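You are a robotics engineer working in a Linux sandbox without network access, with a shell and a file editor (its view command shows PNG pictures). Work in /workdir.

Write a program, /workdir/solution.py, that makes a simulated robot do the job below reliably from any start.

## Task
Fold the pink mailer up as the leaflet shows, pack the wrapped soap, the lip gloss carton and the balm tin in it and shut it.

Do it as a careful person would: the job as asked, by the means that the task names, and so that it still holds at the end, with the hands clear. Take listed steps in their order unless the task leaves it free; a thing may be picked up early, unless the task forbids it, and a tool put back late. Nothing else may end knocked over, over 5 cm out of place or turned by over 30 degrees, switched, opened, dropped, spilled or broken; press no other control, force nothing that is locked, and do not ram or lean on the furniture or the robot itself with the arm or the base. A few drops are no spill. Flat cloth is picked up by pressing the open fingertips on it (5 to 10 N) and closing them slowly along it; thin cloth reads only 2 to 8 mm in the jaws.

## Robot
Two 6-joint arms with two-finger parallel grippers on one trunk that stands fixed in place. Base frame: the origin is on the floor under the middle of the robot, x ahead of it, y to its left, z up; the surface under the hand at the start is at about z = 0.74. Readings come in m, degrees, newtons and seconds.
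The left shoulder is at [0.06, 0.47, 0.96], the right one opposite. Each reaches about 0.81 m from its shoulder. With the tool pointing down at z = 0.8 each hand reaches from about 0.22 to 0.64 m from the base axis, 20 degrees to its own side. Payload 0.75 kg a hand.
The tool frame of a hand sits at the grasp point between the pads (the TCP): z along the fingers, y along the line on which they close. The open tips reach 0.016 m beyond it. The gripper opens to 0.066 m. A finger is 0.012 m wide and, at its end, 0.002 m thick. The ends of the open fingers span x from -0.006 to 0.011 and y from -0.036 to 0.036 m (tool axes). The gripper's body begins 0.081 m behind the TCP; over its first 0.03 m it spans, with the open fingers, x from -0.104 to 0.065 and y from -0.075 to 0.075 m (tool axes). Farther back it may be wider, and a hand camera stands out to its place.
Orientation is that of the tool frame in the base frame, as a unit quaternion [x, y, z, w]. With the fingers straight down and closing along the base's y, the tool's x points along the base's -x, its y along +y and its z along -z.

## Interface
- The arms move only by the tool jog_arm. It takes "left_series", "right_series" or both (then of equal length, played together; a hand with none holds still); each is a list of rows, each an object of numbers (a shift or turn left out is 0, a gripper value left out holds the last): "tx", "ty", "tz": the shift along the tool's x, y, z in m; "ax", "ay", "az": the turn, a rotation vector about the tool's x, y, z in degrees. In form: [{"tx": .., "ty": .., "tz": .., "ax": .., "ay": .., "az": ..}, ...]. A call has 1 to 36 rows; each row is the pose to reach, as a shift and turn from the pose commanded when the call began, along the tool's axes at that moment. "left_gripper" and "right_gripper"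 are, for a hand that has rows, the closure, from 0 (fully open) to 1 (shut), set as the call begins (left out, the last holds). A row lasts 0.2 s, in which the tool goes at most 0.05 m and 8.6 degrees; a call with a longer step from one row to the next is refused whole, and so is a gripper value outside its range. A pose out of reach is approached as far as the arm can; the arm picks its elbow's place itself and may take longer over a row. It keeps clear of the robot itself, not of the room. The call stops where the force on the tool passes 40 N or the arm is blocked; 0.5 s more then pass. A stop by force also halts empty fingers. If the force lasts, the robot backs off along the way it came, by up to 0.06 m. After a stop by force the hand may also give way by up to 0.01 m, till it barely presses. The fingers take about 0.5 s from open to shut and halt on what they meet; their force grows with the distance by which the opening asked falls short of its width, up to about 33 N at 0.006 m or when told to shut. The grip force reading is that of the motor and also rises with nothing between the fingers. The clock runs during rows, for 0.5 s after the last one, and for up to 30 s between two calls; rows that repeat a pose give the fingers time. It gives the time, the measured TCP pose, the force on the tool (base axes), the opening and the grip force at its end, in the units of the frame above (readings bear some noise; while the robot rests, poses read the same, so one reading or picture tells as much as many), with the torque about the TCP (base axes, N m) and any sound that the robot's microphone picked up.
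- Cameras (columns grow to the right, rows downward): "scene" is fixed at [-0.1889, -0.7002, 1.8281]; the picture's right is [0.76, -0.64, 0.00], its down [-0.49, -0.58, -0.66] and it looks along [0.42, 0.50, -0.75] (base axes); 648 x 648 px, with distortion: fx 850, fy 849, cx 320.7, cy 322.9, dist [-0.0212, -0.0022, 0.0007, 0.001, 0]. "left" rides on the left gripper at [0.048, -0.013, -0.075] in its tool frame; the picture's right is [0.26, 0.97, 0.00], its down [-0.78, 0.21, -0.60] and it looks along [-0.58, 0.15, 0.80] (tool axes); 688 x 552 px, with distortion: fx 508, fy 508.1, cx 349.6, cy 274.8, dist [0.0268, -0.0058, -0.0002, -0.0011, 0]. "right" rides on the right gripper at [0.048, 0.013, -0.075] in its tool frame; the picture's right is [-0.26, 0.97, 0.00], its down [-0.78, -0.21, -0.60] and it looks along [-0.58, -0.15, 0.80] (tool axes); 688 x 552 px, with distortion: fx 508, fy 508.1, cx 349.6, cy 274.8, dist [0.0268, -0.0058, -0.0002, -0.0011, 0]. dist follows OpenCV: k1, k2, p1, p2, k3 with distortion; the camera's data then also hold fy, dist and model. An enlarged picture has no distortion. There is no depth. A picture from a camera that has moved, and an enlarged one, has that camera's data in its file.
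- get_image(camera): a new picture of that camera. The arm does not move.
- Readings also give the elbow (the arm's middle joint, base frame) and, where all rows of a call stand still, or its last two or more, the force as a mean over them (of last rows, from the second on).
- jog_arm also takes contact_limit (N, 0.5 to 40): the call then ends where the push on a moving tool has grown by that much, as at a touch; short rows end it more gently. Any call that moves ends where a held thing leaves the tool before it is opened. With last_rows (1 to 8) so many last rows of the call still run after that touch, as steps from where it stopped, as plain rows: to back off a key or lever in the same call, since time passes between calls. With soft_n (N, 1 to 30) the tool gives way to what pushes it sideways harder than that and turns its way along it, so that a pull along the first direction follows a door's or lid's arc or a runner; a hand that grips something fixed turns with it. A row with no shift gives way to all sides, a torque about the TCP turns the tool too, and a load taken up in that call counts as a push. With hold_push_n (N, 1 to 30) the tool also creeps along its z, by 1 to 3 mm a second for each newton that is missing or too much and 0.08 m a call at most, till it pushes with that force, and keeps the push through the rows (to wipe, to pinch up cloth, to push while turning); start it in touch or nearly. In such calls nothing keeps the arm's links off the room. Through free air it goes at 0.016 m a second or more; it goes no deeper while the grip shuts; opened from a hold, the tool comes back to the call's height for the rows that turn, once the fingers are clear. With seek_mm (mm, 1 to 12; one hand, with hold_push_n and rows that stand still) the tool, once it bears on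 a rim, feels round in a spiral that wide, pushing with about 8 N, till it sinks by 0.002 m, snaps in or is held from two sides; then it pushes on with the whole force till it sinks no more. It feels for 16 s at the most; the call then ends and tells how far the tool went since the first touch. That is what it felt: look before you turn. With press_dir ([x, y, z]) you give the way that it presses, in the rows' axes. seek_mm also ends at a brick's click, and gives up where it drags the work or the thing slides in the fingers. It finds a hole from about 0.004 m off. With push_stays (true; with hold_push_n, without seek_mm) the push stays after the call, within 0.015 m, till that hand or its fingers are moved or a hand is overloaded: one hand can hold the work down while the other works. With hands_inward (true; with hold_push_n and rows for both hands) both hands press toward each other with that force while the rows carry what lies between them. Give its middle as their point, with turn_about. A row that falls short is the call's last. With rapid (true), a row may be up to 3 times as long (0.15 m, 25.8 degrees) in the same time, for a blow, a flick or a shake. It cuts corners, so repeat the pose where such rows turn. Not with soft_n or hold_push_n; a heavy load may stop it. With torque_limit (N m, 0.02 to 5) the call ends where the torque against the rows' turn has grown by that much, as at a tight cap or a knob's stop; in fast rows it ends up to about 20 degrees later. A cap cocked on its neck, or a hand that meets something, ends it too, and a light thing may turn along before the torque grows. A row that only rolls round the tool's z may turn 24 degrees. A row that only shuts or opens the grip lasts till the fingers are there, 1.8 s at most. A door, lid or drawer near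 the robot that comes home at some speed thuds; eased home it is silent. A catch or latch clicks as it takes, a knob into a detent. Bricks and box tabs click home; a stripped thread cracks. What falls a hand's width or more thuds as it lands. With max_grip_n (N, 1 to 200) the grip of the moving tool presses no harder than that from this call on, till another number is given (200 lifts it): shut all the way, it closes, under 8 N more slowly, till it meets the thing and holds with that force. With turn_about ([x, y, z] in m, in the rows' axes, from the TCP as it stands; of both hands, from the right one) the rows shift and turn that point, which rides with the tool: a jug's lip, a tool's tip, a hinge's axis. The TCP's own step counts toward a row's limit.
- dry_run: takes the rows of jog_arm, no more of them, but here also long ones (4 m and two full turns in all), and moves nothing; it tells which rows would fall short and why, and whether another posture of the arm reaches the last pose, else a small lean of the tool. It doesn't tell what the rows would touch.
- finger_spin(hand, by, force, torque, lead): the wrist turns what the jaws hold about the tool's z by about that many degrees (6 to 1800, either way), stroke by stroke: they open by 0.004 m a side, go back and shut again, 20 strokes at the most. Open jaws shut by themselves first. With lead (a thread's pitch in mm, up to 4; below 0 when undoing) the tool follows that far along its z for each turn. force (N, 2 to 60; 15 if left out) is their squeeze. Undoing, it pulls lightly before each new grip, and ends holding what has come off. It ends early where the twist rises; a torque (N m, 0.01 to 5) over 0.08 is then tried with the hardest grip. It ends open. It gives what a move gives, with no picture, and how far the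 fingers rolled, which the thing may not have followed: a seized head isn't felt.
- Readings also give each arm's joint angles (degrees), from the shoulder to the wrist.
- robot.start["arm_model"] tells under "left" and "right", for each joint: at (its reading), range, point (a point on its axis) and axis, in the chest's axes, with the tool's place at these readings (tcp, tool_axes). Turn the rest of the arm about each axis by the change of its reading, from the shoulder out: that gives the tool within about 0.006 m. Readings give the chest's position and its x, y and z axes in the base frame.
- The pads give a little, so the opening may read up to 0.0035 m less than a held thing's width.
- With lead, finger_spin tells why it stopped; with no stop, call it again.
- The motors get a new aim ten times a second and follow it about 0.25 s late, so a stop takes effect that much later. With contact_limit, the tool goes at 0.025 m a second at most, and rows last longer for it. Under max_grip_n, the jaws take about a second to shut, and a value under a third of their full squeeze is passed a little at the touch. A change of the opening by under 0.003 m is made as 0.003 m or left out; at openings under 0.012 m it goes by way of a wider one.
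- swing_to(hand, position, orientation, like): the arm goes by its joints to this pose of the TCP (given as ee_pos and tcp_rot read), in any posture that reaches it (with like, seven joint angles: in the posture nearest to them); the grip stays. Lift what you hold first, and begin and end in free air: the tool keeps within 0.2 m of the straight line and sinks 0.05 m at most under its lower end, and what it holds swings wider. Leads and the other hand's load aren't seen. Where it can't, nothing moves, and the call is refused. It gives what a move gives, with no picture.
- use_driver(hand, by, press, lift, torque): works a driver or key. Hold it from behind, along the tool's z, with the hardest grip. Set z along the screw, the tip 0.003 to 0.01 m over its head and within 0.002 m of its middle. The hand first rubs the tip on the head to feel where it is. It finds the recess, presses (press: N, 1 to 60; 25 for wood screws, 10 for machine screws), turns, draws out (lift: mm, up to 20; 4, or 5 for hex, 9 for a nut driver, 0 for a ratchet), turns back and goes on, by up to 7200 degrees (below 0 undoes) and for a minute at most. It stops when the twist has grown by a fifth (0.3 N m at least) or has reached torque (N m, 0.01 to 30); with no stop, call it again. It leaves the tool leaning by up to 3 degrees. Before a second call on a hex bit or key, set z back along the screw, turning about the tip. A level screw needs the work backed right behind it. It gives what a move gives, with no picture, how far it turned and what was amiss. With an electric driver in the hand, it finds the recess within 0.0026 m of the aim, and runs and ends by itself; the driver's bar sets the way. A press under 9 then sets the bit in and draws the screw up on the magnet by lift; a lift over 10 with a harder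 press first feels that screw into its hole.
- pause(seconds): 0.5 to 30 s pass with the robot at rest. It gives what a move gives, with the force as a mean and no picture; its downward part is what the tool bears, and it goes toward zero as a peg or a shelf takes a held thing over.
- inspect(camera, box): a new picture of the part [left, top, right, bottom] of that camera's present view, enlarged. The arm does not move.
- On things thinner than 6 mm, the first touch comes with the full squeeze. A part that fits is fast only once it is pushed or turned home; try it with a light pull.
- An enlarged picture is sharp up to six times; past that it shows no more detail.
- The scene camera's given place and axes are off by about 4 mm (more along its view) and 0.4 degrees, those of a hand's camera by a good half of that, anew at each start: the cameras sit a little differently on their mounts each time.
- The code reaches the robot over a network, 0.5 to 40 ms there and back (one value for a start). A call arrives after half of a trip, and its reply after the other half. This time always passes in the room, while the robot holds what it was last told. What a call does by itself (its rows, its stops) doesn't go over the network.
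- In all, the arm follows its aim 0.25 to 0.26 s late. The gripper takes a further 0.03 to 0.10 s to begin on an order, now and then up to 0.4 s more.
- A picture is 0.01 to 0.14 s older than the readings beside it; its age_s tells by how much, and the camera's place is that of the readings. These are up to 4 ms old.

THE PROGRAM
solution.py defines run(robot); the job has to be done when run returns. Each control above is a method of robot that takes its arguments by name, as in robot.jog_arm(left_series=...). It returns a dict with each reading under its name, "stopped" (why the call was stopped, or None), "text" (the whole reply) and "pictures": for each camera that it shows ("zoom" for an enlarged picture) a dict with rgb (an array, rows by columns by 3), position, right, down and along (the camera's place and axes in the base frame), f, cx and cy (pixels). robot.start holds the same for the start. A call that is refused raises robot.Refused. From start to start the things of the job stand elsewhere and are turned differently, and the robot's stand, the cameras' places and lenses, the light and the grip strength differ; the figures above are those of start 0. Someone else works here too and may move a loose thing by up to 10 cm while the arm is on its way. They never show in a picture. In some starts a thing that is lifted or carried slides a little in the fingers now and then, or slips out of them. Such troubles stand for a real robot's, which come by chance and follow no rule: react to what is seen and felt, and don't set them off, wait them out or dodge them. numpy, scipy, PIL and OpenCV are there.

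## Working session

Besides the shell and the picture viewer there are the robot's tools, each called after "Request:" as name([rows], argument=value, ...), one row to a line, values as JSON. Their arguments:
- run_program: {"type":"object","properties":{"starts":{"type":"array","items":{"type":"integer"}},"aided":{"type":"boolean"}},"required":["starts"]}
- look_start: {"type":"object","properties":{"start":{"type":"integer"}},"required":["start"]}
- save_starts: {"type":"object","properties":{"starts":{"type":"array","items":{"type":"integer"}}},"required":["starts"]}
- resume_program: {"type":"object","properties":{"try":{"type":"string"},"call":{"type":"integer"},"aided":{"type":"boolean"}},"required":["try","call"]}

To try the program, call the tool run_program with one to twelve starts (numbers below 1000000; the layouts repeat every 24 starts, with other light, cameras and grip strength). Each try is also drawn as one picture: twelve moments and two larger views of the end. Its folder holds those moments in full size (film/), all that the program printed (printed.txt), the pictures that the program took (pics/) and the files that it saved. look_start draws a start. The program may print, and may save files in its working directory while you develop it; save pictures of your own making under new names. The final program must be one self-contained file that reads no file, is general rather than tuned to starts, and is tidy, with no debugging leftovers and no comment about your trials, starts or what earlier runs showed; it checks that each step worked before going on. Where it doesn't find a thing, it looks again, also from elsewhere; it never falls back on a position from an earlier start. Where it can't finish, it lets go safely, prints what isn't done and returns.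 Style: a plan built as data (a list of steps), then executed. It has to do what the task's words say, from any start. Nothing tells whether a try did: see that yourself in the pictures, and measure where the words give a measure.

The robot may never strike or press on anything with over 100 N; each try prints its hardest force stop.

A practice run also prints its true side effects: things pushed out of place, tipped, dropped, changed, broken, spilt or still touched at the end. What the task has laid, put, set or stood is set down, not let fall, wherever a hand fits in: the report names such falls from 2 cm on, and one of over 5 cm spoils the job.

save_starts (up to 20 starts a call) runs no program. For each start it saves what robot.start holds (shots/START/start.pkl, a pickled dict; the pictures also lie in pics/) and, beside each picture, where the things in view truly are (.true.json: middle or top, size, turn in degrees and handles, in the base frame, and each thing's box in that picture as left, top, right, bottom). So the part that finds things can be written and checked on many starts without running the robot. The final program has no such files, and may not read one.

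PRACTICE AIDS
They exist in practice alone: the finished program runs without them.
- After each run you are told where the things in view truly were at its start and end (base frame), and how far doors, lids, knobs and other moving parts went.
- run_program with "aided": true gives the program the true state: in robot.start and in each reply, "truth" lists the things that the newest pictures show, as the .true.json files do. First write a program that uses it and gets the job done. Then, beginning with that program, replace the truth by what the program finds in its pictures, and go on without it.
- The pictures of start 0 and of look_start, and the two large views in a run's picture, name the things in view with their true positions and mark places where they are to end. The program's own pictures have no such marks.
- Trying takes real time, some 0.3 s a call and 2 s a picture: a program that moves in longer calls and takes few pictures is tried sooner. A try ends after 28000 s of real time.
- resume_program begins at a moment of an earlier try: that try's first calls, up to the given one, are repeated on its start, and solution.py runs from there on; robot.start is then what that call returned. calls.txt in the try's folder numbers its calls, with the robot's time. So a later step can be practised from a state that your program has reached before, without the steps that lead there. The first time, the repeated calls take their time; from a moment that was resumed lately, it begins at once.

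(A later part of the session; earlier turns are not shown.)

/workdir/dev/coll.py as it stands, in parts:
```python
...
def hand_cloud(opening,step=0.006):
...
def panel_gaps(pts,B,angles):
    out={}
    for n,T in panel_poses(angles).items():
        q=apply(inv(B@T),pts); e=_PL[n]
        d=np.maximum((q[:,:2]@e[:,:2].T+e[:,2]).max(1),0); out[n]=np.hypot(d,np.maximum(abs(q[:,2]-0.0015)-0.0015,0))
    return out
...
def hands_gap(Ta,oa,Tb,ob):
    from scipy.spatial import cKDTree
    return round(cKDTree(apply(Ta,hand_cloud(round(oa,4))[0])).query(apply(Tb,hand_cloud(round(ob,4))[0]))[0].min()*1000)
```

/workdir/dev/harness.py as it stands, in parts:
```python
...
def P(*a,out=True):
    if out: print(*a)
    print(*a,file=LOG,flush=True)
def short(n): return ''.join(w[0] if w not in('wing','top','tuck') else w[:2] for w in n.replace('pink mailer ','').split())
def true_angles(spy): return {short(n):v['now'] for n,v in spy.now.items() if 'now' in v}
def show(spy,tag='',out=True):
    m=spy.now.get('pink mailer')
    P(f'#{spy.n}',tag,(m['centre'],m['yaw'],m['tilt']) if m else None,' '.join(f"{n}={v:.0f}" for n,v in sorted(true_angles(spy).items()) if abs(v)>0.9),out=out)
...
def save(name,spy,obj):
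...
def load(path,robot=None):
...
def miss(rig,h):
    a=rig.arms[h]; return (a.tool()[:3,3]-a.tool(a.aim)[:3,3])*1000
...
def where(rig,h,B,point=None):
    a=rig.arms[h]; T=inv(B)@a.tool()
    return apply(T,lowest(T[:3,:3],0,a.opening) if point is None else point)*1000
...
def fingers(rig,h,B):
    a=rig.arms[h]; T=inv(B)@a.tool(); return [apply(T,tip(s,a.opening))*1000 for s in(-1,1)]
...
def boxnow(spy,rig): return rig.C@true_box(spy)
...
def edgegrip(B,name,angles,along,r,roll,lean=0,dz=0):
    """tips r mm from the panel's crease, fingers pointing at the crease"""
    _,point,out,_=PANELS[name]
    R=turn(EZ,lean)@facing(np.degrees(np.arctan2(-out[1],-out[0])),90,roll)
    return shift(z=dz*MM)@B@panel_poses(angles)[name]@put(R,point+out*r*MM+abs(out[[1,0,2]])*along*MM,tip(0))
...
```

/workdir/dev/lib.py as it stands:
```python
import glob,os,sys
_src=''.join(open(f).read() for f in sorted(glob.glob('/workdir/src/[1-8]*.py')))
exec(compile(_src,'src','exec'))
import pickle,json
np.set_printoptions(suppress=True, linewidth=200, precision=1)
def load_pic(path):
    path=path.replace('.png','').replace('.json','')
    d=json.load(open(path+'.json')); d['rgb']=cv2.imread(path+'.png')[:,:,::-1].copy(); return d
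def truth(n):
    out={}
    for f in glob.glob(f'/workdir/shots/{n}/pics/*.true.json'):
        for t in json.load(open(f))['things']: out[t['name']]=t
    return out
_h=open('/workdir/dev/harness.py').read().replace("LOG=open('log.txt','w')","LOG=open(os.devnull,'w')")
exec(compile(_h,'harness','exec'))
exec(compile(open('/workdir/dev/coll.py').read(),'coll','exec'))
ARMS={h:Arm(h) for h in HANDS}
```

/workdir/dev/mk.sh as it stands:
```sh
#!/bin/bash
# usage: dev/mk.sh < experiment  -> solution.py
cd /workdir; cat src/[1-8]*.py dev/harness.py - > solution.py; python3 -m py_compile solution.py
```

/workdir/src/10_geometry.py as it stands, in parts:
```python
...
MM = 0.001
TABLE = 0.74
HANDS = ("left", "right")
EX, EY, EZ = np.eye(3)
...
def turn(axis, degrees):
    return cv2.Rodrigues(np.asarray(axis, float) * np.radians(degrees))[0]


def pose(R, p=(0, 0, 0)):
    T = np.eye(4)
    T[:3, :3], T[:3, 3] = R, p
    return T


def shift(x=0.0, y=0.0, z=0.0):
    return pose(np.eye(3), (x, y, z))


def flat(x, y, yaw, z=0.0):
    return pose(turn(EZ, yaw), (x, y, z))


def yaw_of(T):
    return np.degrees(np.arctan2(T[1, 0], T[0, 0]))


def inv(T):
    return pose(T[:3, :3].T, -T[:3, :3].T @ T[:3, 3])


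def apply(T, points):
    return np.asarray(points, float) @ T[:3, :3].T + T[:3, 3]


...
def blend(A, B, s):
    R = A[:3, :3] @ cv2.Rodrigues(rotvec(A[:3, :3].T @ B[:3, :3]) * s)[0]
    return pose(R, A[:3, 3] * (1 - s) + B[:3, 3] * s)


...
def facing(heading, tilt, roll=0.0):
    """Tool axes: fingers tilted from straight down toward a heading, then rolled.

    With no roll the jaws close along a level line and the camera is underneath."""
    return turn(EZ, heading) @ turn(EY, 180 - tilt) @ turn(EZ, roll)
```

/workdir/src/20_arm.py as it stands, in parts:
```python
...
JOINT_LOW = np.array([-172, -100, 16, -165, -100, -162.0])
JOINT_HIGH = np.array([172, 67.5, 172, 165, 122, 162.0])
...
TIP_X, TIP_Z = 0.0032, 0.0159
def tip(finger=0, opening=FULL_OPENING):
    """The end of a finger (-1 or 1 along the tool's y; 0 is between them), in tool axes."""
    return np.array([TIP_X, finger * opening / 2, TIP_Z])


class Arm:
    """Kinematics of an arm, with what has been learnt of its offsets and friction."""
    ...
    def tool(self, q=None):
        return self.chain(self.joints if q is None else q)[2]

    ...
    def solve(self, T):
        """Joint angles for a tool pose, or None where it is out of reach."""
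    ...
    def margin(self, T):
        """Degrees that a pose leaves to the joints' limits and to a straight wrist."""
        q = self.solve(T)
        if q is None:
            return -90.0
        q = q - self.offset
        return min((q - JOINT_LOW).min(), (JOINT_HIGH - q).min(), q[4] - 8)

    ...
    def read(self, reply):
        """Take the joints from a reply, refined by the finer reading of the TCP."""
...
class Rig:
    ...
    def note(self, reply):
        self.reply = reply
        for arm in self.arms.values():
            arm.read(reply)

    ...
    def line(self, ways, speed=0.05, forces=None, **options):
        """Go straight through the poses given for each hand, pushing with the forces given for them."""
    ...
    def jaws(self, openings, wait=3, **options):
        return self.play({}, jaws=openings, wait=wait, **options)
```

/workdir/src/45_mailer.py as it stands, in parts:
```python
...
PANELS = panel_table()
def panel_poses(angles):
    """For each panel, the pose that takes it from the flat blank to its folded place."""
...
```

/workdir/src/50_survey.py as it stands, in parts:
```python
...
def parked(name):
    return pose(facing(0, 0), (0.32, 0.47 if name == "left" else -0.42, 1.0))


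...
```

Request:
resume_program(try="033_start9", call=92, aided=true)

```text
start 9: the program ran to its end; ended at 206 s after 11 calls; force stops 0; side effects: none; picture: runs/034_start9/film.png
truly, at the start (base frame, m): pink mailer middle [0.357, 0.155, 0.741], turned -78.0 degrees; wrapped soap middle [0.314, -0.269, 0.755], turned 53.0 degrees; pink mailer inside top [0.361, 0.156, 0.743], turned -78.0 degrees; lip gloss carton middle [0.381, -0.32, 0.755], turned 53.0 degrees; balm tin middle [0.445, -0.369, 0.754], turned 53.0 degrees; project board middle [0.381, -0.32, 0.743], turned 53.0 degrees; pink mailer right front ear middle [0.294, 0.023, 0.741], turned to -0.0 degrees (shut 90.0, open 0.0); pink mailer front wall middle [0.269, 0.136, 0.741], turned to 0.0 degrees (shut 90.0, open 0.0); pink mailer right outer wall middle [0.384, 0.033, 0.741], turned to -0.0 degrees (shut 90.0, open 0.0); pink mailer right wall top middle [0.391, -0.001, 0.741], turned to 0.0 degrees (shut 90.0, open 0.0); pink mailer right inner wall middle [0.398, -0.034, 0.741], turned to 0.0 degrees (shut 90.0, open 0.0); pink mailer right back ear middle [0.469, 0.061, 0.741], turned to 0.0 degrees (shut 90.0, open 0.0); pink mailer back wall middle [0.446, 0.174, 0.741], turned to -0.0 degrees (shut 90.0, open 0.0); pink mailer left front ear middle [0.245, 0.25, 0.741], turned to -0.0 degrees (shut 90.0, open 0.0); pink mailer left outer wall middle [0.331, 0.277, 0.741], turned to -0.0 degrees (shut 90.0, open 0.0); pink mailer left wall top middle [0.323, 0.312, 0.741], turned to 0.0 degrees (shut 90.0, open 0.0)
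truly, at the end (base frame, m): pink mailer middle [0.375, 0.182, 0.742], turned -45.0 degrees; wrapped soap middle [0.314, -0.269, 0.755], turned 53.0 degrees; pink mailer inside top [0.378, 0.185, 0.743], turned -45.0 degrees; lip gloss carton middle [0.381, -0.32, 0.755], turned 53.0 degrees; balm tin middle [0.445, -0.369, 0.754], turned 53.0 degrees; pink mailer front wall middle [0.326, 0.134, 0.771], turned to 71.4 degrees (shut 90.0, open 0.0); pink mailer right outer wall middle [0.463, 0.094, 0.742], turned to 0.0 degrees (shut 90.0, open 0.0); pink mailer left front ear middle [0.244, 0.216, 0.77], turned to -1.1 degrees (shut 90.0, open 0.0); pink mailer back wall middle [0.436, 0.243, 0.758], turned to 32.0 degrees (shut 90.0, open 0.0); pink mailer right wall top middle [0.487, 0.069, 0.742], turned to 1.1 degrees (shut 90.0, open 0.0); pink mailer right back ear middle [0.517, 0.16, 0.758], turned to 0.0 degrees (shut 90.0, open 0.0); pink mailer left outer wall middle [0.287, 0.271, 0.742], turned to 0.3 degrees (shut 90.0, open 0.0); pink mailer right inner wall middle [0.512, 0.045, 0.742], turned to 0.0 degrees (shut 90.0, open 0.0); pink mailer left back ear middle [0.353, 0.324, 0.758], turned to 0.2 degrees (shut 90.0, open 0.0); pink mailer lid middle [0.489, 0.296, 0.805], turned to -0.5 degrees (shut 90.0, open 0.0); pink mailer left wall top middle [0.262, 0.296, 0.742], turned to 0.1 degrees (shut 90.0, open 0.0)
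truly, parts that move: pink mailer right front ear turns from 90 (shut) to 0 (open) degrees: -0 at the start, -1.8 to 9.7 on the way, 4.3 at the end; pink mailer front wall turns from 90 (shut) to 0 (open) degrees: 0 at the start, 0 to 137.6 on the way, 71.4 at the end; pink mailer right outer wall turns from 90 (shut) to 0 (open) degrees: -0 at the start, -1.8 to 0.2 on the way, 0 at the end; pink mailer right wall top turns from 90 (shut) to 0 (open) degrees: 0 at the start, 0 to 1.4 on the way, 1.1 at the end; pink mailer right inner wall turns from 90 (shut) to 0 (open) degrees: 0 at the start, 0 to 0 on the way, 0 at the end; pink mailer right back ear turns from 90 (shut) to 0 (open) degrees: 0 at the start, 0 to 0 on the way, 0 at the end; pink mailer back wall turns from 90 (shut) to 0 (open) degrees: -0 at the start, -0 to 103.1 on the way, 32 at the end; pink mailer left front ear turns from 90 (shut) to 0 (open) degrees: -0 at the start, -2.5 to -0 on the way, -1.1 at the end
#95 on m[-0.  -0.3  0.2] op66 F[ 3. -2.  4.] o[ 1.7 -3.7  1.3] ([0.383, 0.196, 0.78], -45.0, 41) bw=41 rfe=10
#96 grip m[-0.   0.7 -0.7] op2 F[-0. -1.  4.] o[ 1.5 -3.7  1.7] ([0.383, 0.196, 0.78], -45.0, 40) bw=41 rfe=10
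#97 60 m[ 0.8 -0.7 -0.4] op3 F[ 3. -2.  6.] o[ 1.5 -3.6  2.1] ([0.374, 0.186, 0.742], -45.0, 1) bw=40 fw=54 rfe=10
#98 100 m[-0.8  0.9 -0.8] op2 F[-3. -1.  6.] o[ 1.6 -3.6  2.4] ([0.374, 0.187, 0.741], -46.0, 0) bw=40 fw=98 rfe=10
#99 130 m[0.2 0.2 0.6] op2 F[-15.  -3.   7.] o[ 1.6 -3.6  2.8] ([0.375, 0.185, 0.742], -46.0, 0) bw=40 fw=128 rfe=3 row=-2 rwto=1
#100 143 m[ 0.5 -0.9  1.7] op3 F[-15.  -7.  10.] o[ 1.4 -3.7  3. ] ([0.375, 0.185, 0.742], -45.0, 0) bw=32 fw=138 lfe=-2 rfe=-2 rwto=1
CK f143 100
#101 92 m[2.6 0.9 2.2] op2 F[ 9. -1. -0.] o[ 1.4 -3.6  3.2] ([0.374, 0.183, 0.743], -45.0, 1) bw=32 fw=91 lfe=-1 rfe=4 rwto=1
#102 open m[3.6 0.7 3.2] op50 F[ 7.  1. -7.] o[ 1.5 -3.7  3.4] ([0.375, 0.182, 0.742], -45.0, 0) bw=32 fw=71 lfe=-1 rfe=4 rwto=1
#103 off m[ 0.5  0.6 -0.4] op50 F[-0. -0. -8.] o[ 1.5 -3.6  3.7] ([0.375, 0.182, 0.742], -45.0, 0) bw=32 fw=71 lfe=-1 rfe=4 rwto=1
CK fdone 103
```

```bash
cd /workdir; dev/mk.sh <<'E'
def run(robot):
    spy,rig=load('034_start9/ck_f143.pkl',robot); B=rig.C@flat(0.3728,0.1848,-45,TABLE); h='left'; L=rig.arms[h]
    st=lambda t:show(spy,t)
    W='front wall'; roll=90
    E=lambda th,r=30:edgegrip(B,W,{W:th},25,r,roll,5)
    def free(tag):
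        rig.line({h:[E(t) for t in (130,115,100,92)]},forces={h:[0*EZ]*4},speed=0.06); rig.jaws({h:0.05}); st('free '+tag)
    def over(top,r=30):
        rig.line({h:E(85,r)}); rig.jaws({h:0}); rig.line({h:[E(t,r) for t in np.linspace(85,top,6)[1:]]},forces={h:[-3*EZ]*5},speed=0.06); st(top)
    rig.note(spy.pause(seconds=30)); free('after 30 s')
    over(143); rig.note(spy.pause(seconds=30)); rig.note(spy.pause(seconds=30)); free('60 more')
    over(149,40); free(149)
    over(156,46); free(156)
E
```

```text
(no output)
```

Request:
resume_program(try="034_start9", call=100, aided=true)

```text
start 9: the program crashed; ended at 315 s after 15 calls; force stops 0; side effects: none; picture: runs/035_start9/film.png
truly, at the start (base frame, m): pink mailer middle [0.357, 0.155, 0.741], turned -78.0 degrees; wrapped soap middle [0.314, -0.269, 0.755], turned 53.0 degrees; pink mailer inside top [0.361, 0.156, 0.743], turned -78.0 degrees; lip gloss carton middle [0.381, -0.32, 0.755], turned 53.0 degrees; balm tin middle [0.445, -0.369, 0.754], turned 53.0 degrees; project board middle [0.381, -0.32, 0.743], turned 53.0 degrees; pink mailer right front ear middle [0.294, 0.023, 0.741], turned to -0.0 degrees (shut 90.0, open 0.0); pink mailer front wall middle [0.269, 0.136, 0.741], turned to 0.0 degrees (shut 90.0, open 0.0); pink mailer right outer wall middle [0.384, 0.033, 0.741], turned to -0.0 degrees (shut 90.0, open 0.0); pink mailer right wall top middle [0.391, -0.001, 0.741], turned to 0.0 degrees (shut 90.0, open 0.0); pink mailer right inner wall middle [0.398, -0.034, 0.741], turned to 0.0 degrees (shut 90.0, open 0.0); pink mailer right back ear middle [0.469, 0.061, 0.741], turned to 0.0 degrees (shut 90.0, open 0.0); pink mailer back wall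 middle [0.446, 0.174, 0.741], turned to -0.0 degrees (shut 90.0, open 0.0); pink mailer left front ear middle [0.245, 0.25, 0.741], turned to -0.0 degrees (shut 90.0, open 0.0); pink mailer left outer wall middle [0.331, 0.277, 0.741], turned to -0.0 degrees (shut 90.0, open 0.0); pink mailer left wall top middle [0.323, 0.312, 0.741], turned to 0.0 degrees (shut 90.0, open 0.0)
truly, at the end (base frame, m): pink mailer middle [0.374, 0.178, 0.742], turned -45.0 degrees; wrapped soap middle [0.314, -0.269, 0.755], turned 53.0 degrees; lip gloss carton middle [0.381, -0.32, 0.755], turned 53.0 degrees; balm tin middle [0.445, -0.369, 0.754], turned 53.0 degrees; pink mailer front wall middle [0.33, 0.134, 0.773], turned to 84.0 degrees (shut 90.0, open 0.0); pink mailer right outer wall middle [0.463, 0.089, 0.742], turned to 0.0 degrees (shut 90.0, open 0.0); pink mailer left front ear middle [0.248, 0.216, 0.771], turned to -1.1 degrees (shut 90.0, open 0.0); pink mailer back wall middle [0.436, 0.239, 0.755], turned to 24.8 degrees (shut 90.0, open 0.0); pink mailer right wall top middle [0.487, 0.064, 0.742], turned to 1.2 degrees (shut 90.0, open 0.0); pink mailer right back ear middle [0.517, 0.156, 0.754], turned to 0.0 degrees (shut 90.0, open 0.0); pink mailer left outer wall middle [0.286, 0.266, 0.742], turned to 0.0 degrees (shut 90.0, open 0.0); pink mailer right inner wall middle [0.511, 0.04, 0.742], turned to 0.0 degrees (shut 90.0, open 0.0); pink mailer left wall top middle [0.261, 0.291, 0.742], turned to 0.1 degrees (shut 90.0, open 0.0); pink mailer left back ear middle [0.353, 0.321, 0.754], turned to 0.2 degrees (shut 90.0, open 0.0); pink mailer lid middle [0.494, 0.296, 0.792], turned to -0.5 degrees (shut 90.0, open 0.0); pink mailer left inner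 wall middle [0.237, 0.315, 0.742], turned to -0.0 degrees (shut 90.0, open 0.0)
truly, parts that move: pink mailer right front ear turns from 90 (shut) to 0 (open) degrees: -0 at the start, -10.4 to 9.7 on the way, -1.7 at the end; pink mailer front wall turns from 90 (shut) to 0 (open) degrees: 0 at the start, 0 to 140.9 on the way, 84 at the end; pink mailer right outer wall turns from 90 (shut) to 0 (open) degrees: -0 at the start, -1.8 to 0.5 on the way, 0 at the end; pink mailer right wall top turns from 90 (shut) to 0 (open) degrees: 0 at the start, 0 to 1.4 on the way, 1.2 at the end; pink mailer right inner wall turns from 90 (shut) to 0 (open) degrees: 0 at the start, 0 to 0 on the way, 0 at the end; pink mailer right back ear turns from 90 (shut) to 0 (open) degrees: 0 at the start, 0 to 0 on the way, 0 at the end; pink mailer back wall turns from 90 (shut) to 0 (open) degrees: -0 at the start, -0 to 40.8 on the way, 24.8 at the end; pink mailer left front ear turns from 90 (shut) to 0 (open) degrees: -0 at the start, -9.5 to -0 on the way, -1.1 at the end
#103 free after 30 s ([0.373, 0.184, 0.742], -45.0, 0) bw=32 fw=84 lfe=-1 rfe=-2 rwto=1
#106 143 ([0.375, 0.184, 0.742], -46.0, 0) bw=31 fw=138 lfe=-3 rfe=-4 rwto=1
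#110 free 60 more ([0.374, 0.183, 0.742], -45.0, 0) bw=32 fw=84 lfe=-1 rfe=-2 rwto=1
#113 149 ([0.375, 0.182, 0.742], -46.0, 0) bw=13 fw=141 lfe=-5 rfe=-6 rwto=1
Traceback (most recent call last):
  File "solution.py", line 906, in run
    over(149,40); free(149)
                  ~~~~^^^^^
  File "solution.py", line 901, in free
    rig.line({h:[E(t) for t in (130,115,100,92)]},forces={h:[0*EZ]*4},speed=0.06); rig.jaws({h:0.05}); st('free '+tag)
                                                                                                          ~~~~~~~^~~~
TypeError: can only concatenate str (not "int") to str
```

```bash
cd /workdir
cat > src/55_job.py <<'E'
# ---------------------------------------------------------------- poses at the mailer
# From here on, places on the mailer are given in mm in its own frame.

def between(x, table):
    """A row of a table, interpolated at x in its first column."""
    table = np.array(table, float)
    return [np.interp(x, table[:, 0], column) for column in table.T[1:]]


def tip_corners(finger, opening):
    return np.array([(x, side * (opening / 2 + y), TIP_Z) for x in (-0.0016, 0.008) for y in (0, 0.0025)
                     for side in ((finger,) if finger else (-1, 1))])


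def fingertip(point, R, finger=0, opening=0.0, toward=-EZ):
    """The tool pose in which a fingertip, coming in the given direction, just touches a point."""
    corners = tip_corners(finger, opening * MM)
    middle = corners.mean(0)
    return pose(R, np.array(point) * MM - R @ middle - toward * ((corners - middle) @ R.T @ toward).max())


def pushing(panel, angles, spot, R, finger=0, opening=0.0, gap=0.0):
    """The tool pose with a fingertip on a panel's outer face, and the way that it pushes."""
    T = panel_poses(angles)[panel]
    return fingertip(apply(T, np.array([*spot, -gap]) * MM) / MM, R, finger, opening, T[:3, 2]), T[:3, 2]


def pinching(panel, angles, along, height, roll, lean=0.0):
    """The tool pose with a panel between the jaws, their tips at a height above its crease."""
    _, point, out, _ = PANELS[panel]
    R = turn(EZ, lean) @ facing(np.degrees(np.arctan2(-out[1], -out[0])), 90, roll)
    tips = point + (out * height + abs(out[[1, 0, 2]]) * along) * MM
    return panel_poses(angles)[panel] @ pose(R, tips - R @ tip(0))


def rocked(degrees):
    """The mailer's pose when it is tipped back about the crease of its back wall."""
    R, point = turn(EX, -degrees), np.array([0, 0.0595, 0])
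    return pose(R, point - R @ point)


def up(mm):
    return shift(z=mm * MM)


def back(T, mm):
    """A tool pose drawn back along the fingers."""
    return T @ shift(z=-mm * MM)


class Job:
    """The rig, what is known of the mailer, and moves given in the mailer's frame."""

    def __init__(self, rig):
        self.rig = rig
        self.box = None
        self.angles = {name: 0.0 for name in PANELS if name != "floor"}

    def at(self, hand):
        arm = self.rig.arms[hand]
        return inv(self.box) @ arm.tool(arm.aim)

    def bearing(self, hand, u=0, v=0):
        """The heading from a hand's shoulder to a place."""
        way = apply(self.box, (u * MM, v * MM, 0)) - self.rig.arms[hand].shoulder
        return np.degrees(np.arctan2(way[1], way[0])) - yaw_of(self.box)

    def glide(self, hand, *poses, opening=None, **options):
        jaws = {} if opening is None else {hand: opening * MM}
        return self.rig.glide({hand: [self.box @ T for T in poses]}, jaws=jaws, **options)

    def line(self, hand, *poses, forces=None, opening=None, **options):
        jaws = {} if opening is None else {hand: opening * MM}
        if forces is not None:
            forces = {hand: np.broadcast_to(forces, (len(poses), 3)) @ self.box[:3, :3].T}
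        return self.rig.line({hand: [self.box @ T for T in poses]}, forces=forces, jaws=jaws, **options)

    def jaws(self, hand, opening, **options):
        return self.rig.jaws({hand: opening * MM}, **options)

    def push_through(self, hand, contacts, force, speed=0.07):
        """Follow contacts (a pose and the way that it pushes), allowing for the card's force."""
        return self.line(hand, *[T for T, _ in contacts], forces=[way * force for _, way in contacts], speed=speed)

    def hold_down(self, hand, spot, R, force):
        """Pin the mailer to the table with shut fingers."""
        self.glide(hand, fingertip((*spot, 100), R), fingertip((*spot, 40), R), opening=0)
        self.line(hand, fingertip((*spot, 9), R), free=True)
        self.line(hand, fingertip((*spot, -1), R), speed=0.02)
        self.rig.press({hand: force})

    def let_up(self, hand, height=100):
        self.line(hand, up(4) @ self.at(hand), up(height) @ self.at(hand), forces=np.zeros(3), speed=0.12)

    def park(self, hand):
        self.rig.glide({hand: parked(hand)})

    def wait(self, seconds):
        self.rig.note(self.rig.robot.pause(seconds=seconds))
E
cat > src/60_steps.py <<'E'
# ---------------------------------------------------------------- the steps

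SETTING_TIME = 9                           # seconds that a crease is held to make it stay
SIDE_STATION = flat(0.38, 0.24, -95, TABLE)
SENSE = {"left": -1, "right": 1}
OTHER = {"left": "right", "right": "left"}


def raise_front_wall(job):
    rock = job.angles["back wall"]

    def grip(angle, rock=0.0, height=30):
        return rocked(rock) @ pinching("front wall", {"front wall": angle}, 25, height, 90, 5)
    job.glide("left", up(200) @ job.at("left"), up(50) @ grip(0, rock, 110), grip(0, rock, 90), opening=66)
    job.line("left", grip(0, rock))
    job.jaws("left", 0)
    job.line("left", *[grip(60 * s, rock * (1 - s)) for s in np.linspace(0, 1, 7)[1:]],
             *[grip(angle) for angle in np.linspace(60, 140, 9)[1:]], forces=-3 * EZ, speed=0.07)
    job.note("over")
    job.wait(SETTING_TIME)
    job.line("left", *[grip(angle) for angle in (128, 116, 104, 92, 84)], forces=np.zeros(3), speed=0.07)
    job.jaws("left", 40)
    job.angles["front wall"] = 82
    job.line("left", grip(84, height=130), speed=0.1)


def raise_back_wall(job):
    def contact(angle, gap=0.0):
        heading, tilt, u, v = between(angle, [(35, -58, 88, -45, 215), (90, -58, 65, 15, 175), (118, -58, 40, 25, 160),
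                                              (132, -58, 22, 25, 125), (140, -58, 12, 25, 108)])
        return pushing("lid", {"back wall": angle, "lid": 3 * (v > 122)}, (u, v), facing(heading, tilt, -90), gap=gap)
    first = job.angles["back wall"]
    job.hold_down("right", (148, 10), facing(job.bearing("right", 148, 10) + 25, 45), 24)
    job.glide("left", up(150) @ back(contact(first, 20)[0], 140), back(contact(first, 20)[0], 120), contact(first, 15)[0], opening=0)
    job.push_through("left", [contact(angle) for angle in np.linspace(first, 140, 15)], 5)
    job.note(140)
    job.push_through("left", [contact(142)], 12)
    job.note(142)
    job.wait(SETTING_TIME)
    job.push_through("left", [contact(angle) for angle in np.linspace(140, 70, 8)], 1)
    job.angles["back wall"] = 86
    job.let_up("right")
    job.park("right")
    job.glide("left", up(200) @ back(job.at("left"), 40), fingertip((-60, -60, 280), facing(0, 0, -90)))


def front_grip(job, hand, height=25, lean=0.0, along=0.0):
    """The pose in which a hand holds the front wall from above."""
    options = [pinching("front wall", {"front wall": 90}, along, height, roll, lean) for roll in (90, -90)]
    return max(options, key=lambda T: job.rig.arms[hand].margin(job.box @ T))


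def turn_mailer(job, station):
    grip = pinching("front wall", job.angles, 0, 25, 90)
    job.glide("left", back(grip, 90), opening=40)
    job.line("left", grip)
    job.jaws("left", 0)
    way = [up(8) @ blend(job.box, station, s) for s in np.linspace(0, 1, 7)] + [station]
    job.rig.line({"left": [T @ grip for T in way]}, speed=0.08)
    job.box = station
    job.jaws("left", 40)
    job.line("left", back(grip, 110), speed=0.1)


PLAN = [
    (raise_front_wall,),
    (raise_back_wall,),
    (turn_mailer, SIDE_STATION),
]
E
cat >> dev/harness.py <<'E'
LONG={short(n):n for n in PANELS}
def _note(job,tag):
    spy=job.rig.robot
    if spy is None: return
    s=' '.join(f"{h[0]}:m{(job.box[:3,:3].T@miss(job.rig,h)).round()} op{job.rig.arms[h].opening*1000:.0f}" for h in HANDS)
    m=spy.now.get('pink mailer'); e=''
    if m: d=inv(job.box)@job.rig.C@flat(*m['centre'][:2],m['yaw'],TABLE); e=f"box({d[0,3]*1000:.0f},{d[1,3]*1000:.0f},{yaw_of(d):.0f},z{m['centre'][2]*1000-741:.0f},t{m['tilt']})"
    old=getattr(spy,'told',{}); now=true_angles(spy); spy.told={**old,**now}
    P(f'#{spy.n}',tag,s.replace('. ',' ').replace('.]',']'),e,' '.join(f"{n}={v:.0f}" for n,v in sorted(now.items()) if abs(v-old.get(n,0))>0.9))
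Job.note=_note
def true_look(job):
    spy=job.rig.robot; spy.get_image(camera='scene')
    if spy.now.get('pink mailer',{}).get('tilt',9)<3: job.box=boxnow(spy,job.rig)
    for n,v in true_angles(spy).items(): job.angles[LONG[n]]=v
def run_steps(spy,job,first,last=99,look=true_look):
    for k,(f,*args) in list(enumerate(PLAN))[first:last]:
        f(job,*args); job.note(f'{k} {f.__name__} done')
        if look: look(job)
        save(str(k+1),spy,job)
E
cat > dev/dry.py <<'E'
exec(open('/workdir/dev/lib.py').read())
class DryRig(Rig):
    def __init__(s):
        s.robot=None; s.arms={h:Arm(h) for h in HANDS}; s.rows=0; s.quiet=False
        for a in s.arms.values(): a.aim=a.joints=a.solve(parked(a.name)); a.command=a.tool()
    def play(s,tracks,jaws=None,pushes=None,wait=0,free=False,**o):
        job=s.job; import traceback
        fr=[f for f in traceback.extract_stack() if f.filename=='src' and f.name not in('line','glide','jaws','push_through','<listcomp>')]
        for h,v in (jaws or {}).items(): s.arms[h].opening=max(v,0.003) if v<0.003 else v
        n=max([len(r) for r in tracks.values()]+[1]); s.rows+=n+wait+3
        for h,rows in tracks.items():
            a=s.arms[h]; other=s.arms[OTHER[h]]; worst={}; m=(99,); hg=999
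            for i,q in list(enumerate(rows))[::-1][::2]:
                T=a.tool(q); c,names=hand_cloud(round(a.opening,3)); w=apply(T,c); far=c[:,2]<TIP_Z-0.045
                for pn,d in panel_gaps(w,job.box,job.angles).items():
                    d=np.where(far|free,d,1); k=d.argmin()
                    if d[k]<0.006: worst[names[k]+'/'+short(pn)]=min(worst.get(names[k]+'/'+short(pn),(9,)),(d[k],i))
                for nm,d in (('table',np.where(far,w[:,2]-TABLE,1)),('stand',np.maximum(w[:,0]-0.18,w[:,2]-0.83)),('leaflet',np.maximum(0.62+(w[:,2]-TABLE)*0.2-w[:,0],w[:,2]-1.05)),('board',np.maximum(w[:,1]+0.017,w[:,2]-0.765))):
                    k=d.argmin()
                    if d[k]<0.008: worst[names[k]+'/'+nm]=min(worst.get(names[k]+'/'+nm,(9,)),(d[k],i))
                mm=np.r_[q-JOINT_LOW,JOINT_HIGH-q,q[4]-8]; m=min(m,(mm.min(),int(mm.argmin())%6+1 if mm.argmin()<12 else 'S',i))
                hg=min(hg,hands_gap(T,a.opening,other.tool(tracks[other.name][min(i,len(tracks[other.name])-1)] if other.name in tracks else other.aim),other.opening))
            jump=abs(np.diff(np.vstack([a.aim]+list(rows)),axis=0)).max()
            if worst or m[0]<12 or hg<25 or jump>14:
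                print(f"  {'>'.join(f.name for f in fr[-2:])}:{fr[-1].lineno-BASE} {h[0]} n{len(rows)} {'free' if free else ''}",f'margin {m[0]:.0f}(j{m[1]}@{m[2]})' if m[0]<12 else '',f'hands {hg}' if hg<25 else '',f'jump {jump:.0f}' if jump>14 else '',' '.join(f'{k}={v[0]*1000:.0f}@{v[1]}' for k,v in worst.items()))
            a.aim=a.joints=rows[-1]
        return True
    def press(s,f): return True
    def settle(s,*a,**k): pass
BASE=_src[:_src.index('# ---------------------------------------------------------------- the steps')].count('\n')
Job.wait=lambda s,t:None
def dry(box,angles,first,last=99,at={}):
    rig=DryRig(); job=Job(rig); rig.job=job; job.box=box; job.angles.update({LONG[k]:v for k,v in angles.items()})
    for h,T in at.items(): rig.arms[h].aim=rig.arms[h].joints=rig.arms[h].solve(box@T)
    for k,(f,*args) in list(enumerate(PLAN))[first:last]:
        print(k,f.__name__,*[a for a in args if isinstance(a,str)]); f(job,*args)
    print('seconds',rig.rows*0.2); return job
E
cat > /tmp/t.py <<'E'
exec(open('/workdir/dev/dry.py').read())
dry(flat(.373,.185,-45,TABLE),dict(bw=41,llwi=19),0,at={'left':fingertip((-180,200,80),facing(0,50,-90))})
E
time python3 /tmp/t.py
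```

```text
0 raise_front_wallTraceback (most recent call last):
  File "/tmp/t.py", line 2, in <module>
    dry(flat(.373,.185,-45,TABLE),dict(bw=41,llwi=19),0,at={'left':fingertip((-180,200,80),facing(0,50,-90))})
    ~~~^^^^^^^^^^^^^^^^^^^^^^^^^^^^^^^^^^^^^^^^^^^^^^^^^^^^^^^^^^^^^^^^^^^^^^^^^^^^^^^^^^^^^^^^^^^^^^^^^^^^^^^
  File "<string>", line 36, in dry
  File "src", line 807, in raise_front_wall
  File "src", line 806, in grip
TypeError: rocked() missing 1 required positional argument: 'a'

real	0m0.388s
user	0m0.456s
sys	0m0.049s
```

```bash
cd /workdir; ls; ls src dev runs | head -100; wc -l src/* dev/*
```

```text
__pycache__
dev
out
pics
runs
shots
solution.py
src
start0
dev:
base0.py
coll.py
dry.py
harness.py
lib.py
mk.sh
mont.py
plot.py
rect.py
vis0.py

runs:
003_start4
004_start2
005_start4
006_start4
007_start4
008_start6
009_start9
010_start1
010_start9
011_start9
012_start9
013_start9
014_start9
015_start9
016_start9
017_start9
018_start9
019_start9
020_start9
021_start9
022_start1
022_start14
022_start9
023_start9
024_start9
025_start9
026_start9
027_start9
028_start9
029_start9
030_start9
031_start9
032_start9
033_start9
034_start9
035_start9

src:
10_geometry.py
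20_arm.py
30_camera.py
40_blank.py
45_mailer.py
50_survey.py
55_job.py
60_steps.py
   90 src/10_geometry.py
  287 src/20_arm.py
   90 src/30_camera.py
  125 src/40_blank.py
   46 src/45_mailer.py
   56 src/50_survey.py
   99 src/55_job.py
   69 src/60_steps.py
  121 dev/base0.py
   81 dev/coll.py
   37 dev/dry.py
  219 dev/harness.py
   17 dev/lib.py
    3 dev/mk.sh
   12 dev/mont.py
   18 dev/plot.py
   19 dev/rect.py
   66 dev/vis0.py
 1455 total
```

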